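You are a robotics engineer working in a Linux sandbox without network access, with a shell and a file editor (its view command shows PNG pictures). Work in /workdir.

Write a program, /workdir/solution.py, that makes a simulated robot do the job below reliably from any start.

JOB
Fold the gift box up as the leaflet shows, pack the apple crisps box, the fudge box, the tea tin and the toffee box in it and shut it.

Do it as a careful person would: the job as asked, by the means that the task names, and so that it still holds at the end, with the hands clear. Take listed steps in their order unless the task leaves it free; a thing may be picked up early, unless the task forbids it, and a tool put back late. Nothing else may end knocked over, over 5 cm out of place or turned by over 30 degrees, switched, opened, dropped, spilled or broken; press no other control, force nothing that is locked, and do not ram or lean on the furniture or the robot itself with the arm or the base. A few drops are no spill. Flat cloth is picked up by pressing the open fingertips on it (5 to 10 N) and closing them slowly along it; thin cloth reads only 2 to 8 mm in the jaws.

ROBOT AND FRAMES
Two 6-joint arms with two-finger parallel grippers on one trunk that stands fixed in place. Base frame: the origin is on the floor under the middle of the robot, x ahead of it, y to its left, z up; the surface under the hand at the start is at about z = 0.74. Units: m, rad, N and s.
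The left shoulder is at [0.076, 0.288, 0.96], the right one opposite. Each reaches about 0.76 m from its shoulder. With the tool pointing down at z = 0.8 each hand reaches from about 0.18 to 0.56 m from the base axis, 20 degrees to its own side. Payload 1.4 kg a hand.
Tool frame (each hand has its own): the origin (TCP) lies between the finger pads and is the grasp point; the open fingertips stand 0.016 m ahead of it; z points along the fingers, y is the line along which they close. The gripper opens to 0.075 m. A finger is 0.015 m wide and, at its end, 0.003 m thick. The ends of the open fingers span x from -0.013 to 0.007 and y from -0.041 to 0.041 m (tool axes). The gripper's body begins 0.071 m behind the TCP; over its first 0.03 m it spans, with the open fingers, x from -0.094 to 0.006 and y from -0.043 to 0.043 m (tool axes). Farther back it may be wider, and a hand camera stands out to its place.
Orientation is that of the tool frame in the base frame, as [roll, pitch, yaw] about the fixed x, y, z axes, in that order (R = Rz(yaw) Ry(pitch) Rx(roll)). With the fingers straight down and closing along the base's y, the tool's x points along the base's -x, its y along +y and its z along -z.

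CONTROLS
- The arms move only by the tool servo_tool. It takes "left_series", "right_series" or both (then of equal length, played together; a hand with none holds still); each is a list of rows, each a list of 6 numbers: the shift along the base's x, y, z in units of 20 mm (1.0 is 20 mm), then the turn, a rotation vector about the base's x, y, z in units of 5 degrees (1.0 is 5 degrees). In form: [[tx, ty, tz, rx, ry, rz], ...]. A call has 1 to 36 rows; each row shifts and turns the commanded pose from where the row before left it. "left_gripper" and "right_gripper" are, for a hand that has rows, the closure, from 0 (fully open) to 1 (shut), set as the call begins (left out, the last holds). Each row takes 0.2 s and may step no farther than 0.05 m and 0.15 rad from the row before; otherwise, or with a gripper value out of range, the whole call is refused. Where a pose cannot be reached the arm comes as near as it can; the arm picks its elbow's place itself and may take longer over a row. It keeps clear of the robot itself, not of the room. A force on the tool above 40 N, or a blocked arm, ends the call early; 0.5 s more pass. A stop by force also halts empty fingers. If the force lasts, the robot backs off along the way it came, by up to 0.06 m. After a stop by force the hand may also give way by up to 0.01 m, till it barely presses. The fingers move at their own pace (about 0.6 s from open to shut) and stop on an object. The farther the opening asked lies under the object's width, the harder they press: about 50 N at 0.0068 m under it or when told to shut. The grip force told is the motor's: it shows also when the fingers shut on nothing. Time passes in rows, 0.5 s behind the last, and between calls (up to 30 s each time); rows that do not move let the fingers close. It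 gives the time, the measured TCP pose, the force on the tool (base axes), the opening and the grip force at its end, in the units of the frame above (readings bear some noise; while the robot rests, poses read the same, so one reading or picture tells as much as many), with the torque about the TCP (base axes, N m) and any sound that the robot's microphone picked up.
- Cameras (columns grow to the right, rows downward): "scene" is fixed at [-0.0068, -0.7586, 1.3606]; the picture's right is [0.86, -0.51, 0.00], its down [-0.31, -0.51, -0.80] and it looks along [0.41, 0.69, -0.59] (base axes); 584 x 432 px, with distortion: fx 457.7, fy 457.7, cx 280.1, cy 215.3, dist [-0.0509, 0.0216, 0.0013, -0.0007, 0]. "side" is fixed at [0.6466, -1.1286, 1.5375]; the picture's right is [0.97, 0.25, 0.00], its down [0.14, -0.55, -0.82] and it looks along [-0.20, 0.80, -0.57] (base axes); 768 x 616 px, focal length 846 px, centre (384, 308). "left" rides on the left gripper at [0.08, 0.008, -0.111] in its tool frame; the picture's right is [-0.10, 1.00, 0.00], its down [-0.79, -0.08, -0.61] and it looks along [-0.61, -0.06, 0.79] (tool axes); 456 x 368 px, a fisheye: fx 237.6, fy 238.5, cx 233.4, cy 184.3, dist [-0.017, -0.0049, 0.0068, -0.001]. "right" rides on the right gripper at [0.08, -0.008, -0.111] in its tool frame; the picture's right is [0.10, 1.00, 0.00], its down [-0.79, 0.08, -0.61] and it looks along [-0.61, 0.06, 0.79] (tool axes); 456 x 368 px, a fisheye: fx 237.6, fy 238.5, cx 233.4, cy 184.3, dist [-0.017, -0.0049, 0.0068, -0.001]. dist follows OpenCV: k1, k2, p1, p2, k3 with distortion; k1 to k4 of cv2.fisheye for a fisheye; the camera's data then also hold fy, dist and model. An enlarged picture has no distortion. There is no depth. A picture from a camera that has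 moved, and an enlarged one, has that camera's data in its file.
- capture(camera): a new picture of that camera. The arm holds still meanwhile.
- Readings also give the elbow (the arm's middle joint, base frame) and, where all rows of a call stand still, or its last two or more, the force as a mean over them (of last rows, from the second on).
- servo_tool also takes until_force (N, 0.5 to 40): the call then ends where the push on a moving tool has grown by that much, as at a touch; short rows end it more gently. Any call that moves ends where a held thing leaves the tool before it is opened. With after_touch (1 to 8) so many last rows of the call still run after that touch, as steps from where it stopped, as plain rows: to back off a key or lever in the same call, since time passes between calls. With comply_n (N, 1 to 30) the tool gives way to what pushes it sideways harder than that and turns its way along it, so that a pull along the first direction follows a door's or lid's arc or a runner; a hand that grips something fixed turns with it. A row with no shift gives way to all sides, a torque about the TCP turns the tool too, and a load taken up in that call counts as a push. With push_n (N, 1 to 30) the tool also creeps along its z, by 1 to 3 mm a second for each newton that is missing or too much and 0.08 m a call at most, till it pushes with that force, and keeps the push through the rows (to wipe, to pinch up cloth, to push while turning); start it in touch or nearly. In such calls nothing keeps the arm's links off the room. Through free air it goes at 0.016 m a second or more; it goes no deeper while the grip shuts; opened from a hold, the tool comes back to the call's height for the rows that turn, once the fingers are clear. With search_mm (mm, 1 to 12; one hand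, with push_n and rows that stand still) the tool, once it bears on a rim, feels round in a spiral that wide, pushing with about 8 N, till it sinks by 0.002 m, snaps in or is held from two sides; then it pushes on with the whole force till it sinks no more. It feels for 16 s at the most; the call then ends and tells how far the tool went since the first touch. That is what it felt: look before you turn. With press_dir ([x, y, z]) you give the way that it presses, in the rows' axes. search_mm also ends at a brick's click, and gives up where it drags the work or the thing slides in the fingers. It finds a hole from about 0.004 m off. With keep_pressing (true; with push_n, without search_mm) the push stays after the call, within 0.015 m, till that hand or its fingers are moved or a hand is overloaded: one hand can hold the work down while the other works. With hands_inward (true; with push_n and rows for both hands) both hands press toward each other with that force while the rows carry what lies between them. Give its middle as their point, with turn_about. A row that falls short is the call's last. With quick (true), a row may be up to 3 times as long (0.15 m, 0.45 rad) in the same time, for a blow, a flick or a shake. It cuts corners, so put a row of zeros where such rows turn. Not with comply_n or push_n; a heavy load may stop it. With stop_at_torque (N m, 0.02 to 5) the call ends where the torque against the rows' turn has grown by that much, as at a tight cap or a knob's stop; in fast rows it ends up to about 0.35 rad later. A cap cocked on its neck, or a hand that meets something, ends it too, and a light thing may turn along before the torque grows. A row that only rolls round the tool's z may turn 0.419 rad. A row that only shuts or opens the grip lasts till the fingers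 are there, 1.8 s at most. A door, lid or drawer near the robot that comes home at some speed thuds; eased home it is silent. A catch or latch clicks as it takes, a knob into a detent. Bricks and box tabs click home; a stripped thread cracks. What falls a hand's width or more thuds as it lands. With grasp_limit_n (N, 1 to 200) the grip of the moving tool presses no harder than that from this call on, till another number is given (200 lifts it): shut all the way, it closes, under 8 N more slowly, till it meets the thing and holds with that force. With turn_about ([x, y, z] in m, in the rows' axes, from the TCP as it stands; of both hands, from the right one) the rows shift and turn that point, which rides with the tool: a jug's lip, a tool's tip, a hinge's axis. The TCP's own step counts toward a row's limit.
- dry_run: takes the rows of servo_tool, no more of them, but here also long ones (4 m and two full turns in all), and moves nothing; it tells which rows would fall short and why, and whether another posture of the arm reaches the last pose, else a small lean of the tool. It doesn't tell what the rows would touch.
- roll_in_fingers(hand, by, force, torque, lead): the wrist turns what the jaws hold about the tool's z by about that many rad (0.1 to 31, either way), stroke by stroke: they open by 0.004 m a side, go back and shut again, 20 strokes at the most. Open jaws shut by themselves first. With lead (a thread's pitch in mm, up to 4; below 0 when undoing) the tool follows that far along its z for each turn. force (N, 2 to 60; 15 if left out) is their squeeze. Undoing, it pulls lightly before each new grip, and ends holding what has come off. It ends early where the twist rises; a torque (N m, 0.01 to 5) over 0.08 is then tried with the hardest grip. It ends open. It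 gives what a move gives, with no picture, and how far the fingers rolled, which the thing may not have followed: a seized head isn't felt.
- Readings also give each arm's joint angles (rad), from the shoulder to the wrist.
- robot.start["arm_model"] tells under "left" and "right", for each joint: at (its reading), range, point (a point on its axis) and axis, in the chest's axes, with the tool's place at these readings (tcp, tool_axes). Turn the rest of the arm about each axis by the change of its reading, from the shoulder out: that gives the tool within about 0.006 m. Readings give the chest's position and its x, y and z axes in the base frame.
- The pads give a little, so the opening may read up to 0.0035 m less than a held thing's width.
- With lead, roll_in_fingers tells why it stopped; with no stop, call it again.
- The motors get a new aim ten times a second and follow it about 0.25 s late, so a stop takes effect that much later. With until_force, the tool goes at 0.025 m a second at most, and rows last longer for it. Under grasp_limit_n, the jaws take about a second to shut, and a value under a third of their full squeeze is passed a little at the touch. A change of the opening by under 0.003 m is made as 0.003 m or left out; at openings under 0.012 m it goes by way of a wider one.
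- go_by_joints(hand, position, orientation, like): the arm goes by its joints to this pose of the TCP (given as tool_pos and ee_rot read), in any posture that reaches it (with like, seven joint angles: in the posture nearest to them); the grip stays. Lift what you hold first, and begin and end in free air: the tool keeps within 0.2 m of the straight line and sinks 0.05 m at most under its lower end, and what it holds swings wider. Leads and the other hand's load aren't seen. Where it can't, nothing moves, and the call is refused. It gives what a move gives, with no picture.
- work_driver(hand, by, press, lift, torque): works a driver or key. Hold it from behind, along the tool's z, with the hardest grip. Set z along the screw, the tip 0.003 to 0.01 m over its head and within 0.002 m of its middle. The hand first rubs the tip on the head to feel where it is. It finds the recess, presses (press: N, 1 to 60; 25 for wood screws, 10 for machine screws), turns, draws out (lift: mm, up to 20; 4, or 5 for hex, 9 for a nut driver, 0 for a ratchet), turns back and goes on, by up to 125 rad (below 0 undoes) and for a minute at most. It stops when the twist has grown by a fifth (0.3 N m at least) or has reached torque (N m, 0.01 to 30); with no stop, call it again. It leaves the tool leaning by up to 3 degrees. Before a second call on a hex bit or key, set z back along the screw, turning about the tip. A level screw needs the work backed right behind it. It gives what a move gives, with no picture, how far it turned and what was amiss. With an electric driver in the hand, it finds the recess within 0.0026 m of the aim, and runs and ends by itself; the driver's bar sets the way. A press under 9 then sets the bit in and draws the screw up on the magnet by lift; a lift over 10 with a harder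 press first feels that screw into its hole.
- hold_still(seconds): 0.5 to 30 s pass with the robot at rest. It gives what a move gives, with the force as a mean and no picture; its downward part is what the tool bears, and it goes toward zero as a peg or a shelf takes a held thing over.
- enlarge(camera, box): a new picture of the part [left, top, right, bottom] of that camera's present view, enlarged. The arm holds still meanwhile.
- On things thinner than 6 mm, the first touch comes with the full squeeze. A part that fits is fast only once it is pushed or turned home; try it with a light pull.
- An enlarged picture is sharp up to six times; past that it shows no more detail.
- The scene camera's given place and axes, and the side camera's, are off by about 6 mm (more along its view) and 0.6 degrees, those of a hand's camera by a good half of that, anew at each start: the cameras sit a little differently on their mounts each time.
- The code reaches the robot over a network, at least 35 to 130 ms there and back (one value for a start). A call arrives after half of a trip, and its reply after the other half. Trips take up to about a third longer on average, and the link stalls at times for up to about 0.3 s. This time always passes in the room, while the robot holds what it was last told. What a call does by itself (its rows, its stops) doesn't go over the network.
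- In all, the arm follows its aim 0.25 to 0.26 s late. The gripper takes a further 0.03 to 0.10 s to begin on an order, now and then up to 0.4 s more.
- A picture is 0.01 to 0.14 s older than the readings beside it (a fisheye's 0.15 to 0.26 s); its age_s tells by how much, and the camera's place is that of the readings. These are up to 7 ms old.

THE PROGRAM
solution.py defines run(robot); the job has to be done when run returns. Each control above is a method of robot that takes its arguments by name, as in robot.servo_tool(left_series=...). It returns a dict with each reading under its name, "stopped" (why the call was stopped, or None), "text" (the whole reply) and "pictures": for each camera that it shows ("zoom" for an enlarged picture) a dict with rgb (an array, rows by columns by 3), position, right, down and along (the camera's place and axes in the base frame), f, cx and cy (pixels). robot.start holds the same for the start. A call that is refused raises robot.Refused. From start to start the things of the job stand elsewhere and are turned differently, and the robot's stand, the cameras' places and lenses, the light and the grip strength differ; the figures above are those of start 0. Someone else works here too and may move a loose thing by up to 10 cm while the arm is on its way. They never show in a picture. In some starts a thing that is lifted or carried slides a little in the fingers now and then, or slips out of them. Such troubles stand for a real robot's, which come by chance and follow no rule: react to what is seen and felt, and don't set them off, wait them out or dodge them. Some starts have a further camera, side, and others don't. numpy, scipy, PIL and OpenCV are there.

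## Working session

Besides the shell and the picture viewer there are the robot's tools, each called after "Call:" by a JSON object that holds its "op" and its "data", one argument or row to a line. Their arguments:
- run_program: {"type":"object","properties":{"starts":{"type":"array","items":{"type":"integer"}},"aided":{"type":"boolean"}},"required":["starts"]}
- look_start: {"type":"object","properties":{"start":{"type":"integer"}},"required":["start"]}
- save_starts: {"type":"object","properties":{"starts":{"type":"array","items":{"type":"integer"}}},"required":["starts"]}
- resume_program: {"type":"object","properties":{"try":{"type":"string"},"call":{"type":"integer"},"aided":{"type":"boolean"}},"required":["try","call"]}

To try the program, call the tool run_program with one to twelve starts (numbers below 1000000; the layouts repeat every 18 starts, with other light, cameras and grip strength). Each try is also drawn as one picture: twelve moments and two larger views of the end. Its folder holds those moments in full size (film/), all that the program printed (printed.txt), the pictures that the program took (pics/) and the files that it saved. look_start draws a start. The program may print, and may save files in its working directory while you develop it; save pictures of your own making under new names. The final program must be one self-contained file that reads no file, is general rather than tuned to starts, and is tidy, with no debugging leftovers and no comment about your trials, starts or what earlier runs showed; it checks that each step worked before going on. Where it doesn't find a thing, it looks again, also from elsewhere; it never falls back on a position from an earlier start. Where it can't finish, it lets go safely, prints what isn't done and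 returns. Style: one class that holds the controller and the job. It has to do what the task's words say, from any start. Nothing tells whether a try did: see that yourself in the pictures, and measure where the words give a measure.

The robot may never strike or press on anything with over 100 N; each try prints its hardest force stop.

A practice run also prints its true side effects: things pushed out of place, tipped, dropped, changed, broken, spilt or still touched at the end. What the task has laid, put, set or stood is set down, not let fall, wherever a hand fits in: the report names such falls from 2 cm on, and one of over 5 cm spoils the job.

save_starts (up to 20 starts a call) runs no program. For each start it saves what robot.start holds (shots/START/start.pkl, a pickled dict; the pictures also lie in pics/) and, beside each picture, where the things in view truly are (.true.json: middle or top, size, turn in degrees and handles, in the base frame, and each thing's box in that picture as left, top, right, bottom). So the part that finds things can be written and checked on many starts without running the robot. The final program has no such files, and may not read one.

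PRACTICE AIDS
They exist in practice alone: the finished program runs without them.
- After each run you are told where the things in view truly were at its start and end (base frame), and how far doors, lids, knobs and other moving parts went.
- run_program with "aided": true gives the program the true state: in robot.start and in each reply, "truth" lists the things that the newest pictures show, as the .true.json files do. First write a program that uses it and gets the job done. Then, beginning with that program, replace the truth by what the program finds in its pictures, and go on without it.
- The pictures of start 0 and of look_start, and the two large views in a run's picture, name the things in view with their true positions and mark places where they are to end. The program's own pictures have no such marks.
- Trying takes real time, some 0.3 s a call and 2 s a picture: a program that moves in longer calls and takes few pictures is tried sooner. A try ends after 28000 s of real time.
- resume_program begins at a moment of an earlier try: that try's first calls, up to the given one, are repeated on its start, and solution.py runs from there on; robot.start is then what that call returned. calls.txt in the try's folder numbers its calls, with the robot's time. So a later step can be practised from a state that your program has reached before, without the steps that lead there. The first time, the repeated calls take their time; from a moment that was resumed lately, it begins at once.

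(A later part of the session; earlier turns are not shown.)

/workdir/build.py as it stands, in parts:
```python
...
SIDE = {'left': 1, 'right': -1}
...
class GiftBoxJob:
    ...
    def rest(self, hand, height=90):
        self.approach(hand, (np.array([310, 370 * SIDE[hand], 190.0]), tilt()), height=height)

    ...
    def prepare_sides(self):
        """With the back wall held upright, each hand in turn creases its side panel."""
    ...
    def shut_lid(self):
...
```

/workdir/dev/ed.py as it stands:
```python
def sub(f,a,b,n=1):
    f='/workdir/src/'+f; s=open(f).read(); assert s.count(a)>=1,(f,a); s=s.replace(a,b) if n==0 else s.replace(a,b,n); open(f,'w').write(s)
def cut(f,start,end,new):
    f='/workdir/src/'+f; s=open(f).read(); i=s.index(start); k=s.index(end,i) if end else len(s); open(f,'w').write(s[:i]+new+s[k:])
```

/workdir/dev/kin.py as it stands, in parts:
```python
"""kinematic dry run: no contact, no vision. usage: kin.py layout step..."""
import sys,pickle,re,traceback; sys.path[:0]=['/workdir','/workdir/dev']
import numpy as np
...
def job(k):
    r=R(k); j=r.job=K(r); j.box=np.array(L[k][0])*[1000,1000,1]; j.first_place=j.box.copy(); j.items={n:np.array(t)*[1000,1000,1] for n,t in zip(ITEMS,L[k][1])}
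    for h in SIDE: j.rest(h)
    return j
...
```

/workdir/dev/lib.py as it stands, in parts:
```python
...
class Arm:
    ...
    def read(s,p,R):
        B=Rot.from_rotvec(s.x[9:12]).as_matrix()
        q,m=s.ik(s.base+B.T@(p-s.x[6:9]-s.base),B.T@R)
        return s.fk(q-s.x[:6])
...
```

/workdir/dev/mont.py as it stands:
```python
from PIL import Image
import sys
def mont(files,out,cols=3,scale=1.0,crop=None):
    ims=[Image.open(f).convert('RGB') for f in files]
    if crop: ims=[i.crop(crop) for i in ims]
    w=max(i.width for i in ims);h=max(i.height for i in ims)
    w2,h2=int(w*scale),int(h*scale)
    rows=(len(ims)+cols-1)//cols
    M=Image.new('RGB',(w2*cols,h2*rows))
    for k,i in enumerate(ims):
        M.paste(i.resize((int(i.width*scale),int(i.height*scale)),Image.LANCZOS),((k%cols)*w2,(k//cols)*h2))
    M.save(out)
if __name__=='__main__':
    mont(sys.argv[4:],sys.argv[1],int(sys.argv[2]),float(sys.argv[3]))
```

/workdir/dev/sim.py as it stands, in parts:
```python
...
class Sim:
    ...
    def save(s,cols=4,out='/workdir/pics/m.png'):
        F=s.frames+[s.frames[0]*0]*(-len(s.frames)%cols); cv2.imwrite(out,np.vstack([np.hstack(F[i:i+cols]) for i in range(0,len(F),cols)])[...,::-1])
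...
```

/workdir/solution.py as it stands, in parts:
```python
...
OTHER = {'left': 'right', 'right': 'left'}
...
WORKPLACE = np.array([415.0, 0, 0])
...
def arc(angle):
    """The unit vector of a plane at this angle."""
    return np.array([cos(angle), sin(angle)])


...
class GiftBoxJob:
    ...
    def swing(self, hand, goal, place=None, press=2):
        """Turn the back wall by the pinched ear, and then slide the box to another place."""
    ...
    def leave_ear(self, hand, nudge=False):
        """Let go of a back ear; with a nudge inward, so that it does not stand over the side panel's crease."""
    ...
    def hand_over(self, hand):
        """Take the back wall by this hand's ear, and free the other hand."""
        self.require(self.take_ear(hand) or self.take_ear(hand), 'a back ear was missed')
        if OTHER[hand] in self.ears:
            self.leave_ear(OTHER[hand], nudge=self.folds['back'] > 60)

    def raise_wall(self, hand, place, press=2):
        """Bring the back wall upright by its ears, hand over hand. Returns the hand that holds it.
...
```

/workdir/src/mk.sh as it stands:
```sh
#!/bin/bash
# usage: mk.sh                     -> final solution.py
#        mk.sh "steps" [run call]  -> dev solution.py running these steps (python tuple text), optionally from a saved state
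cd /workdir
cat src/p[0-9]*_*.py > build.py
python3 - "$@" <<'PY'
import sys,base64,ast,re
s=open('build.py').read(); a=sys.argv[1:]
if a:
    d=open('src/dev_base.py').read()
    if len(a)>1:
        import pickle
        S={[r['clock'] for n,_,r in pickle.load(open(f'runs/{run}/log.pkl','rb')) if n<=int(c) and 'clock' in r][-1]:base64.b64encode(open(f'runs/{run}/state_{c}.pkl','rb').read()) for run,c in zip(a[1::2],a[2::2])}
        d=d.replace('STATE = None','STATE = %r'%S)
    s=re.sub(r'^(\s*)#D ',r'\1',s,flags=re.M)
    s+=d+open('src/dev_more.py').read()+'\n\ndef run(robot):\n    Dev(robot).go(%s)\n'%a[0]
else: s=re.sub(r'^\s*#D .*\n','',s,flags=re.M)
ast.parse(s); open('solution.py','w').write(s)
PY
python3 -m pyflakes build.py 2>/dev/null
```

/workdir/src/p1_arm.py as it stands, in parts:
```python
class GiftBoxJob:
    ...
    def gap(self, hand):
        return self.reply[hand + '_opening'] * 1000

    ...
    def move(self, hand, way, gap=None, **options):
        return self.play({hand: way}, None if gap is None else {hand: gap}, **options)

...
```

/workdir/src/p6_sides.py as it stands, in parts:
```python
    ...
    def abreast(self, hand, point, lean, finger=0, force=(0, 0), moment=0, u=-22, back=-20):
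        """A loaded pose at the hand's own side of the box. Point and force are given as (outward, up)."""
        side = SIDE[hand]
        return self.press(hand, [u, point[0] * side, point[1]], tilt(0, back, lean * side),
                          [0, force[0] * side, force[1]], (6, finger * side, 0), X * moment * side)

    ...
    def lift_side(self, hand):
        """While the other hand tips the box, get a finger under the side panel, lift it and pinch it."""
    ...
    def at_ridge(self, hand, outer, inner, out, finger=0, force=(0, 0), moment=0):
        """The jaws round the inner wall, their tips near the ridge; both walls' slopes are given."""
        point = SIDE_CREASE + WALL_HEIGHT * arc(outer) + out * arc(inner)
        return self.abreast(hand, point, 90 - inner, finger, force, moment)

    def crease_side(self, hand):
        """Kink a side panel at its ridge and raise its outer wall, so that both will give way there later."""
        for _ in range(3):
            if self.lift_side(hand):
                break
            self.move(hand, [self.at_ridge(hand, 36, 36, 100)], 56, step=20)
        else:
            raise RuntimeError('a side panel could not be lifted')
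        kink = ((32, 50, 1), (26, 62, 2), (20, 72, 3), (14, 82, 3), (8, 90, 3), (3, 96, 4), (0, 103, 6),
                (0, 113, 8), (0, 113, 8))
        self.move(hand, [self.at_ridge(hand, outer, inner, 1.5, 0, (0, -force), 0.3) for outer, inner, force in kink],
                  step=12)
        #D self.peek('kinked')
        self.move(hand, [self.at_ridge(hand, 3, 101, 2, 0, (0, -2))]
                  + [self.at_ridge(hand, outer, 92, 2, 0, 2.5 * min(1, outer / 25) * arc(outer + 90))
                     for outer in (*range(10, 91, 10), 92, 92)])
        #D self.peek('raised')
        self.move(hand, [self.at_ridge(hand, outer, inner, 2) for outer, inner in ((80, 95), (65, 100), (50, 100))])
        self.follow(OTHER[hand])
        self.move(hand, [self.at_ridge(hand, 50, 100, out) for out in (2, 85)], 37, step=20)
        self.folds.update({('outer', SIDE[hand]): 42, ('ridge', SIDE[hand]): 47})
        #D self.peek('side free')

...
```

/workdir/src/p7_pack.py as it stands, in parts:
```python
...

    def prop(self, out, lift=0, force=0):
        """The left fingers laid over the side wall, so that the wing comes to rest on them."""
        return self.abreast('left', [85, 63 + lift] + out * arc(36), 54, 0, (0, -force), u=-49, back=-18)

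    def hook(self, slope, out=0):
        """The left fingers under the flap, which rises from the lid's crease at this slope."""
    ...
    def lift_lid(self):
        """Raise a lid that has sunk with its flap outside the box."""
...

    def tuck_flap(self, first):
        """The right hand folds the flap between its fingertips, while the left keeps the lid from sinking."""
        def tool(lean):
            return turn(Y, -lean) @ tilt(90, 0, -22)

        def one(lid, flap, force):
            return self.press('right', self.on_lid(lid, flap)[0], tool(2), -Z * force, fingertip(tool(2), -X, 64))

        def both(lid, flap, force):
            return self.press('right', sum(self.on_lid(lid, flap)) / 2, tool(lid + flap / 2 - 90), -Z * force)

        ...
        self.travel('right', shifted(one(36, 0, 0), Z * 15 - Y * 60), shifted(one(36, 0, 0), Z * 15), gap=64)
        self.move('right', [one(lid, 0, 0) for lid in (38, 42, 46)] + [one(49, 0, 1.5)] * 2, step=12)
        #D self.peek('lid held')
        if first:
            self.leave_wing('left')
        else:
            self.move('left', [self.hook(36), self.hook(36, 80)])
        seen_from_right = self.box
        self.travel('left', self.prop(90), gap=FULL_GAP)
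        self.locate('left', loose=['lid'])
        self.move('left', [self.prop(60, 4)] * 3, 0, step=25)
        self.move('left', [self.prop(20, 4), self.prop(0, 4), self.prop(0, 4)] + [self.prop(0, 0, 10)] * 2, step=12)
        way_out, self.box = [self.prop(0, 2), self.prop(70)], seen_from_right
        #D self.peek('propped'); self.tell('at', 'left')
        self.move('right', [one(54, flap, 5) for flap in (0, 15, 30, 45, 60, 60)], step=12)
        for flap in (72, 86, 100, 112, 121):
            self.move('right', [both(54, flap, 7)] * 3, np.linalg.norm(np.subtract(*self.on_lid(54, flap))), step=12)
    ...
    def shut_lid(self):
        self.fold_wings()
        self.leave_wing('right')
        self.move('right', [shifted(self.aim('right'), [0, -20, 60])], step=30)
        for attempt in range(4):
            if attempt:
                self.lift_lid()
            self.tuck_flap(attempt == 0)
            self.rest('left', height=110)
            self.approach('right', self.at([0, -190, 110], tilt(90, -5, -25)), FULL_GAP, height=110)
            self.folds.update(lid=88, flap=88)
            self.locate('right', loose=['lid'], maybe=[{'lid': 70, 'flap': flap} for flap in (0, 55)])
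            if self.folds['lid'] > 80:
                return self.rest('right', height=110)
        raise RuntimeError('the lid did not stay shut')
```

```bash
cd /workdir && ls runs/102_start27/pics | grep png | tail -22 | tr '\n' ' '; P=runs/102_start27/pics; python3 dev/mont.py /tmp/b.png 4 0.8 $(ls $P/*.png | tail -19 | head -12); sed -n 55,144p src/p5_walls.py; sed -n 140,230p src/p6_sides.py
```

```text
622_right.png 625_right.png 632_right.png 645_right.png 647_right.png 652_left.png 659_right.png 672_right.png 679_left.png 698_right.png 701_left.png 707_right.png 713_left.png 732_right.png 735_left.png 741_right.png 747_left.png 766_right.png 769_left.png 774_right.png 781_left.png 800_right.png         self.rest(holder)
        #D self.peek('ear free')

    def ear_pose(self, hand, wall, lean, aside=0):
        """The jaws round the hand's own back ear, with the back wall at that angle."""
        u, z = 34 * arc(wall) + 35 * arc(wall + 90)
        return self.at(BACK_CREASE + [u, (EAR_CREASE + aside) * SIDE[hand], z], tilt(0, lean))

    def ear_lean(self, hand, most):
        """The farthest lean toward the lid at which the hand can take its ear, clear of the wing."""
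        wall = self.folds.get('back', 0)
        lean = min(most, 42 - 0.85 * wall)
        while lean > -30 and self.room(hand, self.ear_pose(hand, wall, lean)).min() < 0.02:
            lean -= 3
        return lean

    def take_ear(self, hand, most=24):
        """Pinch the back ear, so that the wall turns as the tool does. Returns whether the ear is in the jaws."""
        pose = self.ear_pose(hand, self.folds.get('back', 0), self.ear_lean(hand, most))
        self.approach(hand, backed(pose, 100), FULL_GAP, height=135)
        self.locate(hand, loose=['back'] if self.folds.get('back') else [])
        wall, lean = self.folds.get('back', 0), self.ear_lean(hand, most)
        pose = self.ear_pose(hand, wall, lean)
        self.move(hand, [backed(pose, 70)] + [backed(pose, 35)] * 2, 46, step=25)
        self.settle(hand, pose)
        if 1.3 < self.grip(hand, 0, rows=4, squeeze=200) < 5:
            self.ears[hand] = wall, lean
            return True
        self.move(hand, [pose, pose, backed(pose, 70)], 46)
        return False

    def swing(self, hand, goal, place=None, press=2):
        """Turn the back wall by the pinched ear, and then slide the box to another place."""
        (start, lean), origin, way = self.ears[hand], self.box, []

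        def pose(wall, force):
            held = self.ear_pose(hand, wall, lean + start - wall)
            moment = np.clip(wall / 60, 0, 0.25) - force * (BACK_CREASE - self.local(held[0]))[0] / 1000
            return self.loaded(hand, held, -Z * force, -Y * moment * (goal >= start and force < 5))

        way += [pose(wall, 2) for wall in np.linspace(start, goal, int(abs(goal - start) / 6) + 2)]
        if place is not None:
            shift = place - origin
            for share in np.linspace(0, 1, int(max(np.linalg.norm(shift[:2]) / 13, abs(shift[2]) / 3)) + 2):
                self.box = origin + shift * share
                way.append(pose(goal, 1))
        self.require(self.move(hand, way + [pose(goal, press)] * 2), 'the back wall did not turn')
        self.ears[hand], self.folds['back'] = (goal, lean + start - goal), goal
        self.require(self.gap(hand) > 1.3, 'the back ear slipped out of the fingers')

    def leave_ear(self, hand, nudge=False):
        """Let go of a back ear; with a nudge inward, so that it does not stand over the side panel's crease."""
        wall, lean = self.ears.pop(hand)
        pose = self.pose(hand)
        self.move(hand, [pose] * 2, step=20)
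        self.grip(hand, 26, rows=1)
        if nudge:
            wall, lean = self.folds['back'], lean + wall - self.folds['back']
            pose = self.ear_pose(hand, wall, lean, -6)
            self.move(hand, [self.ear_pose(hand, wall, lean, -19)] * 3 + [pose], step=10)
        self.move(hand, [shifted(backed(pose, 40), Z * 10), shifted(backed(pose, 80), Z * 40)], step=25)

    def stand_back_ear(self, hand):
        for _ in range(3):
            self.crease_back_ear(hand)
            if self.take_ear(hand, -8):
                return
        raise RuntimeError('a back ear could not be lifted')

    def back_ears(self):
        """Stand both back ears up, and by the first of them pull the blank straight in front of the robot."""
        def strain(hand):
            return max(np.linalg.norm((self.world([87, v * SIDE[hand], 0]) - SHOULDER[who])[:2])
                       for who, v in ((hand, 150), (OTHER[hand], -50)))

        first = min(SIDE, key=strain)
        self.stand_back_ear(first)
        self.swing(first, 0, np.array([self.first_place[0] - 15, 0, 0]), press=1)
        self.leave_ear(first)
        self.locate(first)
        self.rest(first)
        self.stand_back_ear(OTHER[first])
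        self.leave_ear(OTHER[first])

    def hand_over(self, hand):
        """Take the back wall by this hand's ear, and free the other hand."""
        self.require(self.take_ear(hand) or self.take_ear(hand), 'a back ear was missed')
        if OTHER[hand] in self.ears:
            self.leave_ear(OTHER[hand], nudge=self.folds['back'] > 60)

            rolling(*step)
        self.follow(OTHER[hand])
        if self.tip(hand)[2] > 48:
            return False
        rolling(152, 43, 3, 0, 22, -47)
        self.follow(OTHER[hand])
        #D self.peek('rolled')
        return True

    def latch_side(self, hand, clamped):
        """Squeeze the rolled wall shut and press its ridge down with the palm. Returns whether the tabs clicked.

        A clamp on the far ears leans the front and back walls in, where they would jam the inner wall's ends,
        so it is opened while the palm presses."""
        side, holder, clicks = SIDE[hand], OTHER[hand], self.clicks
        point, hold = np.array([24, 99.7 * side, 26]), self.aim(holder)
        palm = point + tilt(0, -47) @ PALM_EDGE

        def astride(lean=0, inward=0):
            return self.at(point - Y * side * inward, tilt(0, -47, lean * side))

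        def pressing(force, moment=0):
            return self.press(hand, [*palm[:2], 68.5], tilt(0, -47), [1, 0, -force], PALM_EDGE, -Y * moment)

        self.move(hand, [astride(12 - 1.2 * inward, inward) for inward in (10, 8, 6, 4, 2, 0, 0)], 0, squeeze=7)
        for harder in 0, 4:
            for _ in range(3):
                self.move(hand, [astride(lean) for lean in (5, 12, 12, 5, 0, 0)], 0, squeeze=25)
                if self.gap(hand) < 10.5:
                    break
            #D self.peek('squeezed'); self.tell('at', hand)
            if self.gap(hand) < 6:
                break
            self.move(hand, [astride(), astride(), pressing(2), pressing(5), pressing(9)], 13)
            self.move(hand, [pressing(10 + harder)] * 4, 0, squeeze=11 + harder)
            slack = self.pose(holder)
            if clamped:
                self.move(holder, [slack] * 2)
                self.grip(holder, 13)
            #D self.peek('eased'); self.tell('at', hand, PALM_EDGE); self.tell('holder', holder)
            # Shut jaws bring the tabs over their slots, but their friction takes up the palm's force
            # unless a moment levers the palm down about the fingertips.
            for force, moment, gap in ((14, 0.5, None), (19, 1, None), (22, 1.2, None), (18, 0.2, 13),
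                                       (18, 0.6, 0), (22, 1.2, None), (20, 0.2, 13)):
                if self.clicks == clicks:
                    self.move(hand, [pressing(force + harder, moment)] * 4, gap, squeeze=11 + harder)
                    #D self.peek('pressed %d' % force); self.tell('at', hand, PALM_EDGE)
            if self.clicks > clicks:
                self.move(hand, [pressing(force) for force in (8, 8, 8, 13, 18, 18)], 14)
            elif clamped:
                self.move(holder, [slack] * 4, 0, squeeze=200)
                self.move(holder, [hold] * 2)
            self.move(hand, [astride()] * 3)
            if self.clicks > clicks:
                break
        self.grip(hand, 30, rows=2, squeeze=200)
        #D self.peek('latched %s' % (self.clicks - clicks))
        return self.clicks > clicks

    def close_side(self, hand, clamped=False):
        side = SIDE[hand]
        states = [{('outer', side): outer, ('ridge', side): ridge, ('inner', side): inner}
                  for outer, ridge, inner in ((90, 85, 95), (52, 43, 58), (50, 55, 3))]
        for _ in range(4):
            if self.roll_side(hand) and self.latch_side(hand, clamped):
                return self.folds.update(states[0])
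            self.move(hand, [shifted(self.aim(hand), [-20, 0, 110])], 44, step=20)
            self.follow(OTHER[hand])
            self.view_side(hand, maybe=states)
        raise RuntimeError('the tabs of a side wall did not click')

    def let_go(self, hand):
        pose = self.at(self.tip(hand), tilt(0, -30))
        self.move(hand, [pose] * 2)
        self.move(hand, [pose, pose, shifted(pose, [-10, 0, 110])], 30, step=25)

    def roll_sides(self):
        """Close one side while the ears of the other are clamped, then hold that wall and close the second."""
        for _ in range(3):
            first = next(iter(self.ears))
            second = OTHER[first]
            self.clamp_ears(second)
            self.view_side(first, loose=[('outer', SIDE[first])], maybe=[{'back': 44}])
            if self.folds['back'] > 80:
                break
            self.let_go(second)
            self.folds['front'] = 83
            self.raise_wall(first, WORKPLACE, press=10)
        else:
            raise RuntimeError('the front and back walls could not be held upright')
        self.close_side(first, clamped=True)
```

View /tmp/b.png

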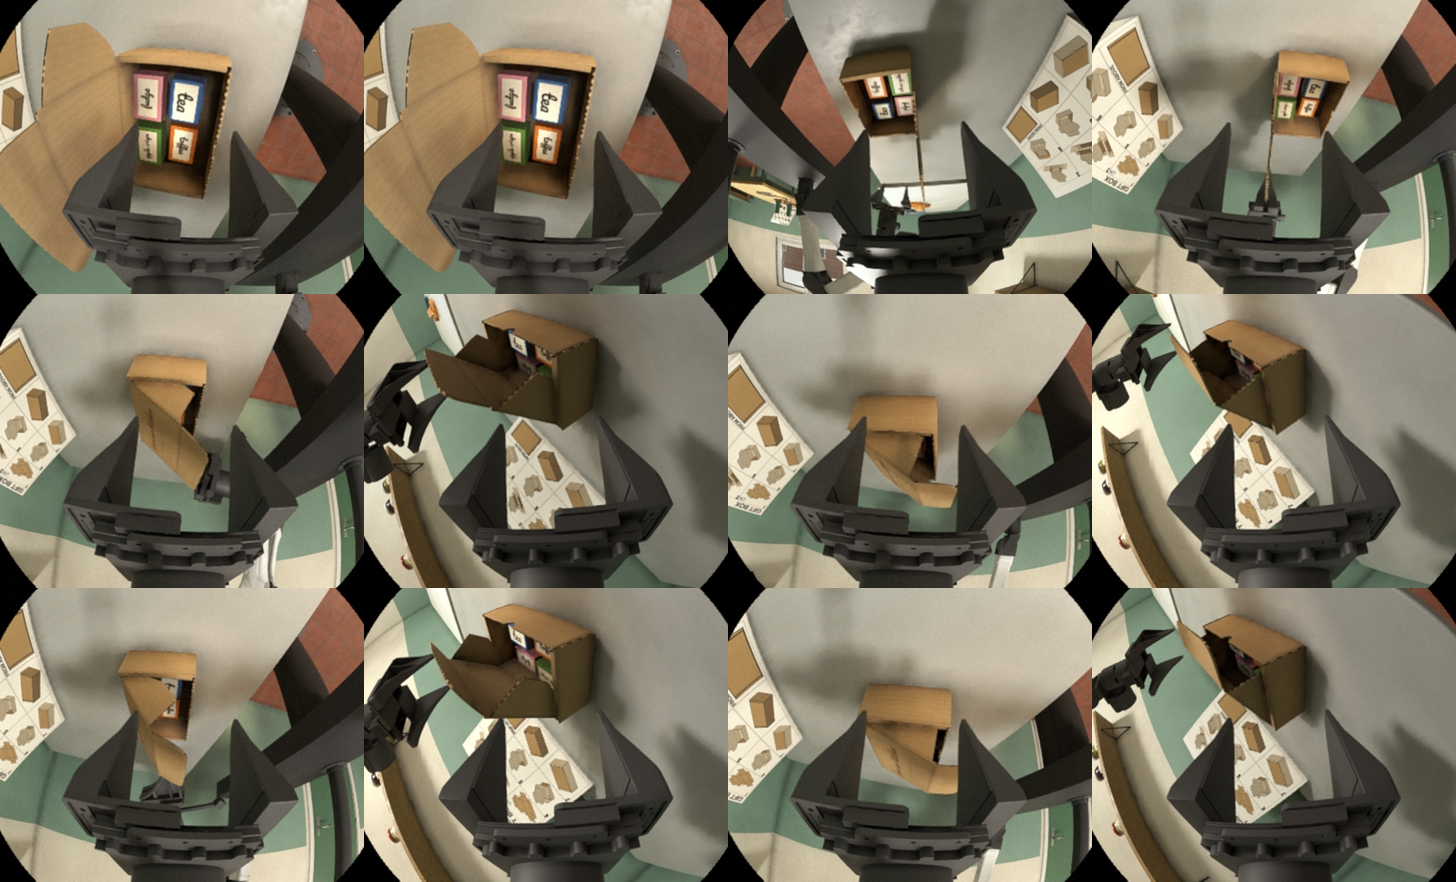

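```bash
cd /workdir && python3 - <<'EOF'
import glob
from PIL import Image, ImageDraw
fs=[('27 '+n,'runs/102_start27/pics/%s_left.png'%n) for n in ('679','713','747','781')]
for s in (20,21,22,23,24,25,26,28,30,31):
    l=sorted(glob.glob('runs/102_start%d/pics/*_left.png'%s))
    allp=sorted(glob.glob('runs/102_start%d/pics/*.png'%s))
    print(s,[p.split('/')[-1][:-4] for p in allp[-9:]])
    fs.append((str(s),l[-1]))
W=Image.new('RGB',(5*330,3*300))
for i,(n,f) in enumerate(fs):
    im=Image.open(f).convert('RGB').crop((0,0,220,200)).resize((330,300),Image.LANCZOS)
    ImageDraw.Draw(im).text((5,5),n,fill='red'); W.paste(im,(i%5*330,i//5*300))
W.save('/tmp/c.png')
EOF
grep -n "capture" runs/102_start27/calls.txt | tail -16 | tr '\n' ';'; sed -n 618,650p runs/102_start27/calls.txt | awk '{printf "%s:%s ",$1,$2}'; echo; tail -28 runs/102_start28/calls.txt | awk '{printf "%s:%s ",$1,$2}'; grep -n "def press" -A12 src/p1_arm.py;  grep -n "def move" -A8 src/p1_arm.py; grep -n "def play" -A32 src/p1_arm.py
```

```text
20 ['589_right', '596_right', '609_right', '611_right', '616_left', '623_right', '634_right', '642_left', '661_right']
21 ['787_scene', '789_left', '797_right', '799_right', '804_left', '813_right', '824_right', '832_left', '856_right']
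22 ['637_right', '644_right', '656_right', '658_right', '664_left', '672_right', '683_right', '690_left', '710_right']
23 ['649_right', '656_right', '668_right', '670_right', '675_left', '684_right', '696_right', '703_left', '722_right']
24 ['638_right', '646_right', '656_right', '658_right', '663_left', '672_right', '684_right', '691_left', '714_right']
25 ['561_right', '568_right', '579_right', '581_right', '586_left', '594_right', '607_right', '614_left', '636_right']
26 ['606_right', '614_right', '624_right', '626_right', '631_left', '640_right', '652_right', '659_left', '682_right']
28 ['615_right', '622_right', '634_right', '636_right', '641_left', '649_right', '661_right', '668_left', '690_right']
30 ['618_left', '625_right', '637_right', '644_left', '668_right', '671_left', '676_right', '683_left', '706_right']
31 ['618_right', '625_right', '636_right', '638_right', '644_left', '652_right', '663_right', '670_left', '694_right']
603:603 1100.2 s capture;615:615 1125.7 s capture;622:622 1139.1 s capture;641:641 1173.8 s capture;644:644 1180.3 s capture;649:649 1190.4 s capture;655:655 1199.7 s capture;674:674 1234.8 s capture;677:677 1241.1 s capture;682:682 1250.6 s capture;688:688 1259.9 s capture;707:707 1295.3 s capture;710:710 1302.3 s capture;715:715 1311.7 s capture;721:721 1321.3 s capture;740:740 1357.0 s capture;618:1131.6 619:1134.0 620:1137.9 621:1139.0 622:1139.1 623:1141.0 624:1144.3 625:1146.5 626:1147.9 627:1149.2 628:1150.4 629:1151.6 630:1152.8 631:1154.1 632:1156.1 633:1158.7 634:1160.0 635:1161.4 636:1163.7 637:1165.7 638:1169.5 639:1172.6 640:1173.7 641:1173.8 642:1179.1 643:1180.2 644:1180.3 645:1182.7 646:1187.4 647:1189.2 648:1190.3 649:1190.4 650:1193.2 
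607:1116.3 608:1118.7 609:1122.5 610:1123.6 611:1123.7 612:1125.7 613:1128.9 614:1131.1 615:1132.5 616:1133.7 617:1135.4 618:1136.7 619:1138.3 620:1139.5 621:1140.7 622:1142.7 623:1145.8 624:1147.5 625:1148.9 626:1151.1 627:1153.1 628:1156.9 629:1157.7 630:1160.5 631:1161.2 632:1162.3 633:1162.4 634:1168.6 121:    def press(self, hand, point, orientation, force, part=(0, 0, 0), moment=(0, 0, 0)):
122-        return self.loaded(hand, self.at(point, orientation, part), force, moment, part)
123-
124-    # ---------------------------------------------------------------- readings and moves
125-
126-    def reading(self, hand):
127-        tool = Rotation.from_euler('xyz', self.reply[hand + '_ee_rot']).as_matrix()
128-        return np.array(self.reply[hand + '_tool_pos']) * 1000 - TABLE + tool[:, 2] * TCP_TO_TIP, tool
129-
130-    def pose(self, hand):
131-        return self.truly(hand, self.reading(hand))
132-
133-    def aim(self, hand):
199:    def move(self, hand, way, gap=None, **options):
200-        return self.play({hand: way}, None if gap is None else {hand: gap}, **options)
201-
202-    def grip(self, hand, gap, rows=3, **options):
203-        self.move(hand, [self.aim(hand)] * rows, gap, **options)
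204-        return self.gap(hand)
205-
206-    def sweep(self, hand, start, goal):
207-        """A straight way for the fingertips along which the tool turns as the joints do."""
167:    def play(self, ways, gaps=None, step=15, squeeze=None):
168-        """Move the hands together through their poses. Returns whether they went all the way."""
169-        rows = self.rows(ways, step)
170-        options = {hand + '_gripper': float(1 - gap / FULL_GAP) for hand, gap in (gaps or {}).items()}
171-        if squeeze:
172-            options['grasp_limit_n'] = squeeze
173-        while any(rows.values()):
174-            before = dict(self.command)
175-            now = {hand: poses[:36] for hand, poses in rows.items()}
176-            options.update({hand + '_series': self.series(hand, poses) for hand, poses in now.items()})
177-            self.reply, options = self.robot.servo_tool(**options), {}
178-            self.clicks += self.reply['text'].count('click')
179-            self.adrift |= {hand for hand in rows if hand + ' hand out of reach' in self.reply['text']}
180-            stop = self.reply['stopped']
181-            if not stop:
182-                self.command.update({hand: poses[-1] for hand, poses in now.items()})
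183-                rows = {hand: poses[36:] for hand, poses in rows.items()}
184-                continue
185-            # A stop makes both commands the measured poses, so a hand that held still must press anew.
186-            self.command = {hand: self.reading(hand) for hand in SIDE}
187-            self.adrift = set(SIDE)
188-            rest = {hand: [self.truly(hand, before[hand])] for hand in SIDE if hand not in rows}
189-            if 'left the tool' not in stop:
190-                if rest:
191-                    self.play(rest)
192-                return False
193-            row = int(stop.split('row ')[1].split()[0])
194-            for hand, poses in rows.items():
195-                rest[hand] = [self.truly(hand, pose) for pose in poses[min(row, len(poses)) - 1:]]
196-            rows = self.rows(rest, step)
197-        return True
198-
199-    def move(self, hand, way, gap=None, **options):
```

View /tmp/c.png

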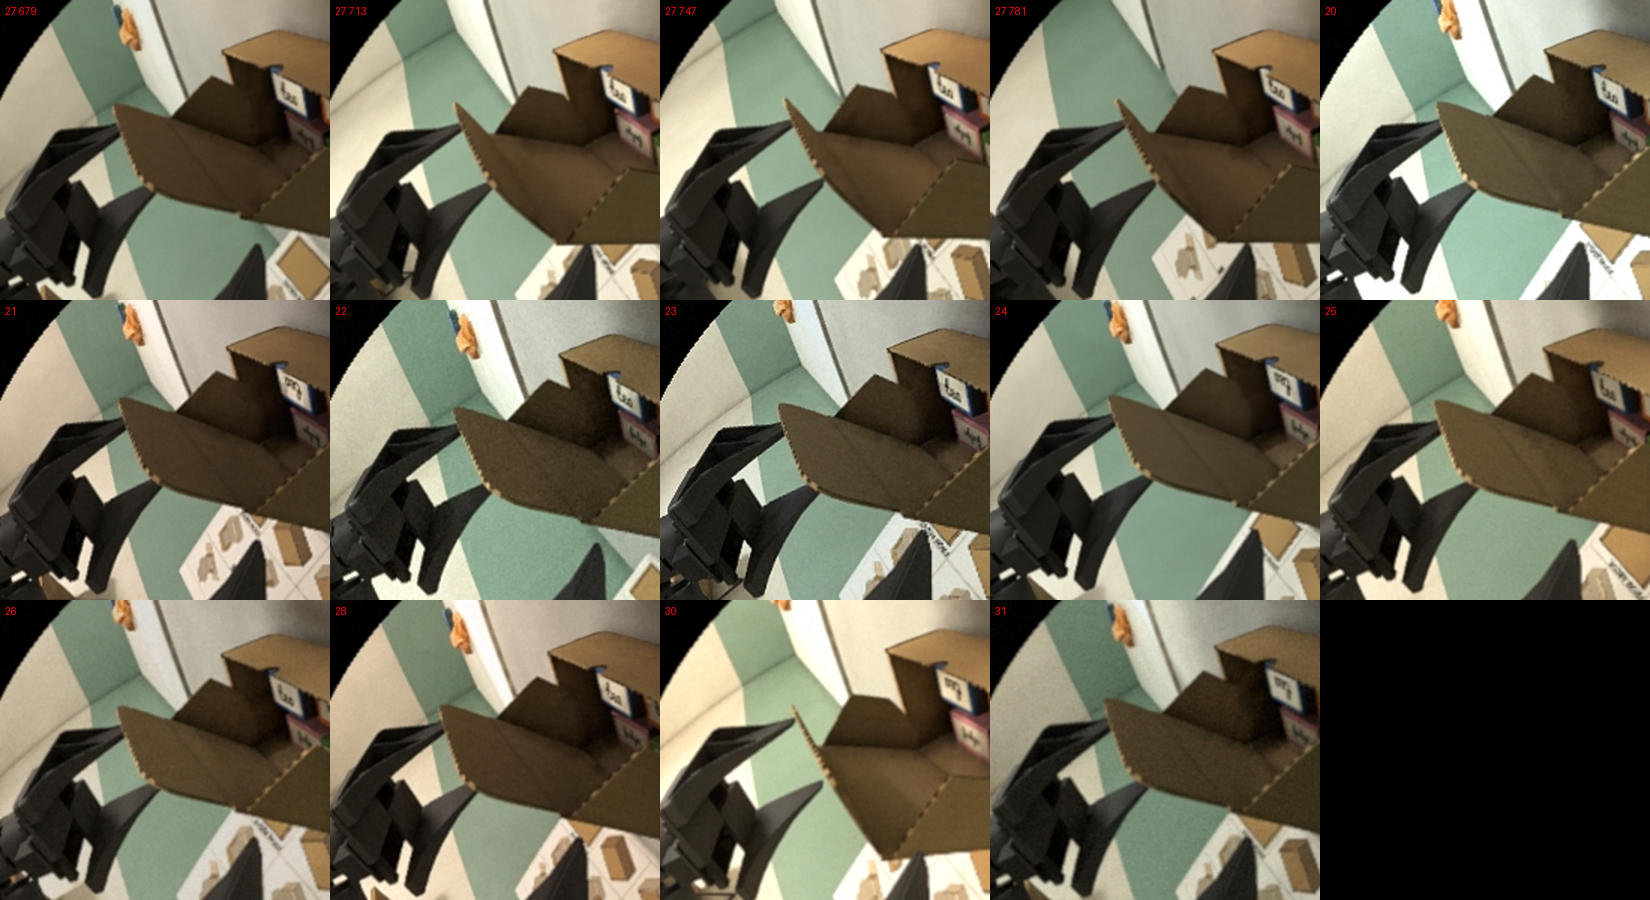

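```bash
cd /workdir && grep -n -i "wing\|flap\|LID_" src/p0_head.py src/p2_vision.py | head -30; P=runs/102_start27/pics; python3 - <<'EOF'
import glob
from PIL import Image, ImageDraw
fs=[('27 '+n,'runs/102_start27/pics/%s_left.png'%n) for n in ('679','713','747')]
for s in (20,21,22,24,30):
    fs.append((str(s),sorted(glob.glob('runs/102_start%d/pics/*_left.png'%s))[-1]))
W=Image.new('RGB',(4*400,2*400))
for i,(n,f) in enumerate(fs):
    im=Image.open(f).convert('RGB').crop((140,10,340,210)).resize((400,400),Image.LANCZOS).point(lambda x:min(255,int(255*(x/255)**0.6)))
    ImageDraw.Draw(im).text((5,5),n,fill='red'); W.paste(im,(i%4*400,i//4*400))
W.save('/tmp/c.png')
EOF
```

```text
src/p0_head.py:53:    'flap': ('lid', (244.1, 0), -Y, [(244.1, 0), (244.1, 87), (280, 87), (294, 81), (300, 67), (300, 0)]),
src/p0_head.py:54:    'wing': ('lid', (0, 92.5), X, [(127, 92.5), (130, 104), (138, 118), (155, 133), (178, 146), (218, 146),
src/p0_head.py:66:ACROSS = ('floor', 'front', 'back', 'lid', 'flap')
src/p0_head.py:69:LID_CREASE = np.array([61.5, 0, 64.7])
src/p0_head.py:71:EAR_CREASE, EAR_LENGTH, WALL_HEIGHT, LID_LENGTH = 100.0, 57.0, 63.3, 119.4
```

View /tmp/c.png

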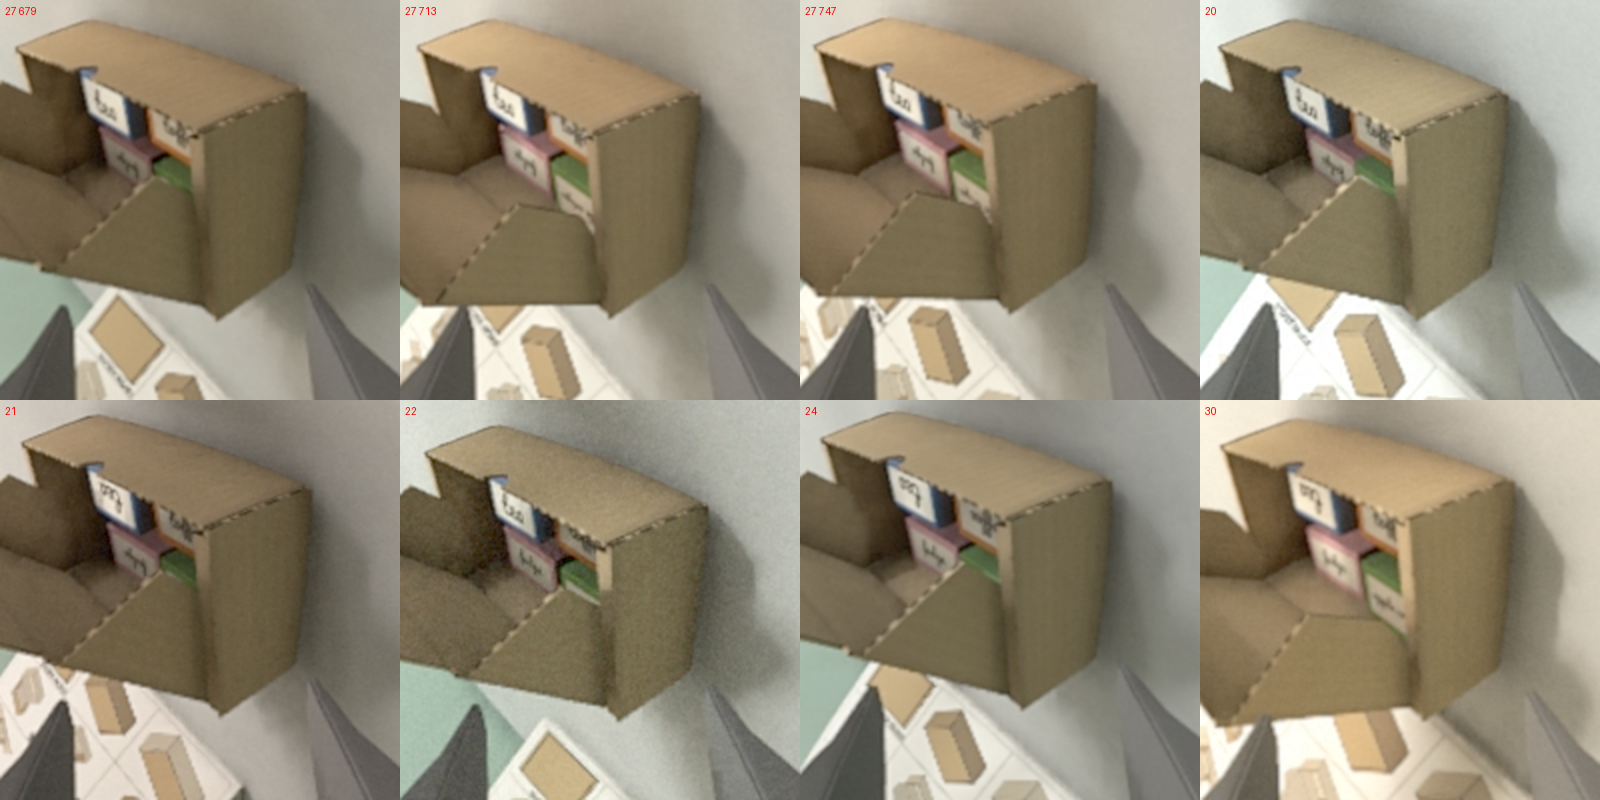

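```bash
cd /workdir && cp solution.py bak/solution_102.py && python3 - <<'EOF'
import sys; sys.path[:0]=['/workdir/dev']
from ed import *
sub('p7_pack.py','''    def prop(self, out, lift=0, force=0):
        """The left fingers laid over the side wall, so that the wing comes to rest on them."""
        return self.abreast('left', [85, 63 + lift] + out * arc(36), 54, 0, (0, -force), u=-49, back=-18)

''','')
sub('p7_pack.py','''    def tuck_flap(self, first):
        """The right hand folds the flap between its fingertips, while the left keeps the lid from sinking."""
''','''    def tuck_flap(self, first, farther):
        """The right hand folds the flap between its fingertips, while the left keeps the lid from sinking.

        The left fingers lie over the side wall and under the wing's corner, or so much farther under it."""
        def prop(out, lift=0, force=0):
            point = [85 - farther / 2, 63 + lift] + out * arc(36)
            return self.abreast('left', point, 54, 0, (0, -force), u=farther - 49, back=-18)

''')
p='/workdir/src/p7_pack.py'; s=open(p).read().replace('self.prop(','prop('); open(p,'w').write(s)
sub('p7_pack.py','''        for attempt in range(4):
            if attempt:
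                self.lift_lid()
            self.tuck_flap(attempt == 0)
''','''        for attempt, farther in enumerate((0, 4, 8, 12, 0)):
            if attempt:
                self.lift_lid()
            self.tuck_flap(attempt == 0, farther)
''')
sub('p6_sides.py','''    def crease_side(self, hand):
        """Kink a side panel at its ridge and raise its outer wall, so that both will give way there later."""
        for _ in range(3):
            if self.lift_side(hand):
                break
            self.move(hand, [self.at_ridge(hand, 36, 36, 100)], 56, step=20)
''','''    def retake_wall(self, holder):
        """Let the back wall spring back and bring it upright again, with a new grip on the holder's ear."""
        self.leave_ear(holder)
        self.folds['back'] = 44
        if self.raise_wall(OTHER[holder], WORKPLACE, press=10) != holder:
            self.hand_over(holder)
            self.swing(holder, 93, press=10)

    def crease_side(self, hand):
        """Kink a side panel at its ridge and raise its outer wall, so that both will give way there later."""
        for attempt in range(5):
            if self.lift_side(hand):
                break
            self.move(hand, [self.at_ridge(hand, 36, 36, 100)], 56, step=20)
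            if attempt % 2 or self.gap(OTHER[hand]) < 1.3:
                self.retake_wall(OTHER[hand])
''')
EOF
bash src/mk.sh; python3 -c "import ast;ast.parse(open('/workdir/solution.py').read())"; awk 'length>120' solution.py | head; grep -n "prop(" solution.py; cat dev/kin.py; grep -n "def approach" -A32 src/p1_arm.py
```

```text
1477:        def prop(out, lift=0, force=0):
1502:        self.travel('left', prop(90), gap=FULL_GAP)
1504:        self.move('left', [prop(60, 4)] * 3, 0, step=25)
1505:        self.move('left', [prop(20, 4), prop(0, 4), prop(0, 4)] + [prop(0, 0, 10)] * 2, step=12)
1506:        way_out, self.box = [prop(0, 2), prop(70)], seen_from_right
"""kinematic dry run: no contact, no vision. usage: kin.py layout step..."""
import sys,pickle,re,traceback; sys.path[:0]=['/workdir','/workdir/dev']
import numpy as np
from build import *
from lay import L
NAMES=['fing','fwide','palm','motor','cam','stick','W','J5','J5b','link4','fore']; RAD=np.array([8,8,10,29,17,10,35,42,30,35,35])
def cloud(h,pose,gap):
    seg=np.linspace; P,ax,(p,R)=GiftBoxJob.links(h,GiftBoxJob.solve(h,pose)[0]); t=lambda v:p+(np.array(v)-[0,0,16])@R.T; y=gap/2
    parts=[t(np.r_[seg([0,y,10],[0,y+12,-60],5),seg([0,-y,10],[0,-y-12,-60],5)]),t(np.r_[seg([-15,y+3,-15],[-80,y+12,-60],5),seg([-15,-y-3,-15],[-80,-y-12,-60],5)]),
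      t([[x,y,-78] for x in(-83,-57,-31,-5) for y in(-32,0,32)]),t(seg([-44,0,-100],[-44,0,-150],3)),t([[80,y,z] for y in(-8,8) for z in(-111,-125)]),t(seg([0,0,-115],[60,0,-120],4)),
      [P[4]],seg(P[4],P[4]-ax[4]*60,3)[1:],seg(P[4],P[4]+ax[4]*30,2)[1:],seg(P[4],P[3],3)[1:],seg(P[3],P[2],8)[1:]]
    return np.concatenate(parts),np.concatenate([[i]*len(x) for i,x in enumerate(parts)])
class R:
    class Refused(Exception): pass
    def __init__(s,k):
        s.start=pickle.load(open(f'/workdir/shots/{k}/start.pkl','rb')); s.r={a:b for a,b in s.start.items() if a!='pictures'}; s.t=0; s.n=0
    def servo_tool(s,**k):
        s.n+=1; j=s.job; n=max(len(k.get(h+'_series',[])) for h in SIDE); s.t+=n*.2+.5; worst=(999,); hit=(999,); low=0
        for h in SIDE:
            if h+'_gripper' in k: s.r[h+'_opening']=max((1-k[h+'_gripper'])*.075,s.card(h)/1000)
        where=' '.join(f.name+':%d'%f.lineno for f in traceback.extract_stack() if 'build' in f.filename and f.name not in('play','move','travel','grip'))
        for i in range(n):
            for h in SIDE:
                if h+'_series' in k:
                    row=np.array(k[h+'_series'][i])
                    if np.linalg.norm(row[:3])*20>50 or np.radians(np.linalg.norm(row[3:])*5)>.15: print('ROW TOO LONG',where,row.round(1))
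                    s.r[h+'_tool_pos']=np.array(s.r[h+'_tool_pos'])+row[:3]*.02; s.r[h+'_ee_rot']=(Rotation.from_rotvec(np.radians(row[3:]*5))*Rotation.from_euler('xyz',s.r[h+'_ee_rot'])).as_euler('xyz')
            j.reply=s.r; C={h:cloud(h,j.reading(h),s.r[h+'_opening']*1000) for h in SIDE}
            (a,ia),(b,ib)=C.values(); d=np.linalg.norm(a[:,None]-b[None],axis=2)-RAD[ia][:,None]-RAD[ib][None]; x,y=np.unravel_index(d.argmin(),d.shape); worst=min(worst,(round(d.min()),NAMES[ia[x]],NAMES[ib[y]],i))
            if j.folds.get('back',0)>15 and 'swing' not in where:
                pts=j.placed(j.frames(j.box,j.folds),RIM_HALF,RIM); sel=np.isin(RIM_HALF%len(PANELS),[3,4,5]); pts=pts[sel]
                for h in SIDE:
                    if h+'_series' in k:
                        a,ia=C[h]; d=np.linalg.norm(a[:,None]-pts[None],axis=2).min(1)-RAD[ia]; hit=min(hit,(round(d.min()),h,NAMES[ia[d.argmin()]],i))
            low=min([low]+[j.room(h,j.reading(h)).min() for h in SIDE])
        if worst[0]<s.lim: print('  arms',worst,where)
        if hit[0]<3: print('  lid',hit,where)
        if low<-.035: print('  room %.2f'%low,where)
        if j.leant[0]>s.lean: print('  leant %.0f'%j.leant[0],j.leant[1],where)
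        j.leant=(0,''); return dict(s.r,stopped=None,text='click')
    def card(s,h):
        st=[f.name for f in traceback.extract_stack()]
        return 7 if 'tuck_front_ear' in st else 9 if 'roll_sides' in st else 43 if 'pick' in st or 'stow' in st else 2.3
    def go_by_joints(s,**k): return dict(s.r,stopped=None,text='')
    lim=45; lean=7
class K(GiftBoxJob):
    leant=(0,'')
    def locate(s,*a,loose=(),maybe=()):
        s.robot.t+=.5
        for k in loose: s.folds.setdefault(k,0)
    def share_seen(s,*a): return 1
    def look(s,c): return None
    def follow(s,h): pass
    def loaded(s,h,p,*a,**k): return super().loaded(h,p,*a,**k) if 'L' in sys.argv else s.reachable(h,p)
    def sight(s,n,v): return .02
    def reachable(s,h,p):
        q=super().reachable(h,p); s.leant=max(s.leant,(np.degrees(np.linalg.norm(between(p[1],q[1]))),h)); return q
def job(k):
    r=R(k); j=r.job=K(r); j.box=np.array(L[k][0])*[1000,1000,1]; j.first_place=j.box.copy(); j.items={n:np.array(t)*[1000,1000,1] for n,t in zip(ITEMS,L[k][1])}
    for h in SIDE: j.rest(h)
    return j
if __name__=='__main__':
    show=sys.argv[2].split(',')
    for k in map(int,sys.argv[1].split(',')):
        j=job(k); print('#### start',k,j.box)
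        for st in ['clear_table','back_ears','back_wall','front_wall','front_ears','prepare_sides','roll_sides','pack_items','shut_lid']:
            j.robot.lim,j.robot.lean=(45,7) if st in show else (-99,999)
            getattr(j,st)()
            if st in show: print('==',st,j.robot.n,'t=%.0f'%j.robot.t,j.box.round())
            if st==show[-1]: break
```

```bash
cd /workdir && cat > /tmp/k2.py <<'EOF'
import sys; sys.path[:0]=['/workdir','/workdir/dev']
from kin import *
j=job(16); j.robot.lim,j.robot.lean=-99,999
j.box=np.array([408.,-10,-10]); j.folds.update({'back':44,'front':83})
j.robot.lim,j.robot.lean=20,12
n=[0]; orig=j.lift_side
def ls(h):
    orig(h); n[0]+=1; return n[0] in (3,6)
j.lift_side=ls
j.prepare_sides(); print('sides ok',n,j.ears,j.robot.n)
j.robot.lim,j.robot.lean=-99,999
j.ears={}; j.box=np.array([435.,0,0]); j.folds.update(back=90,front=90,lid=0)
for h in SIDE: j.rest(h)
m=[0]; loc=j.locate
def lc(*a,loose=(),maybe=()):
    loc(*a,loose=loose,maybe=maybe)
    if maybe and 'lid' in maybe[0]:
        m[0]+=1
        if m[0]<4: j.folds['lid']=66
j.locate=lc; j.robot.lim,j.robot.lean=20,12
j.shut_lid(); print('lid ok',m)
EOF
timeout 60 python3 /tmp/k2.py | grep -v "^  lid" | tail -30; ls -la build.py solution.py
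```

```text
  leant 17 left prepare_sides:1207 crease_side:1182 retake_wall:1171 raise_wall:996 hand_over:987 take_ear:920 approach:652
  leant 17 right prepare_sides:1207 crease_side:1182 retake_wall:1171 raise_wall:996 hand_over:987 take_ear:920 approach:652
  leant 12 right prepare_sides:1207 crease_side:1182 retake_wall:1171 raise_wall:996 hand_over:987 take_ear:924
sides ok [6] {'left': (93, -37.11)} 119
lid ok [4]
-rw-r--r-- 1 agent agent 84014 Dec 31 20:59 build.py
-rw-r--r-- 1 agent agent 82539 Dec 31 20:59 solution.py
```

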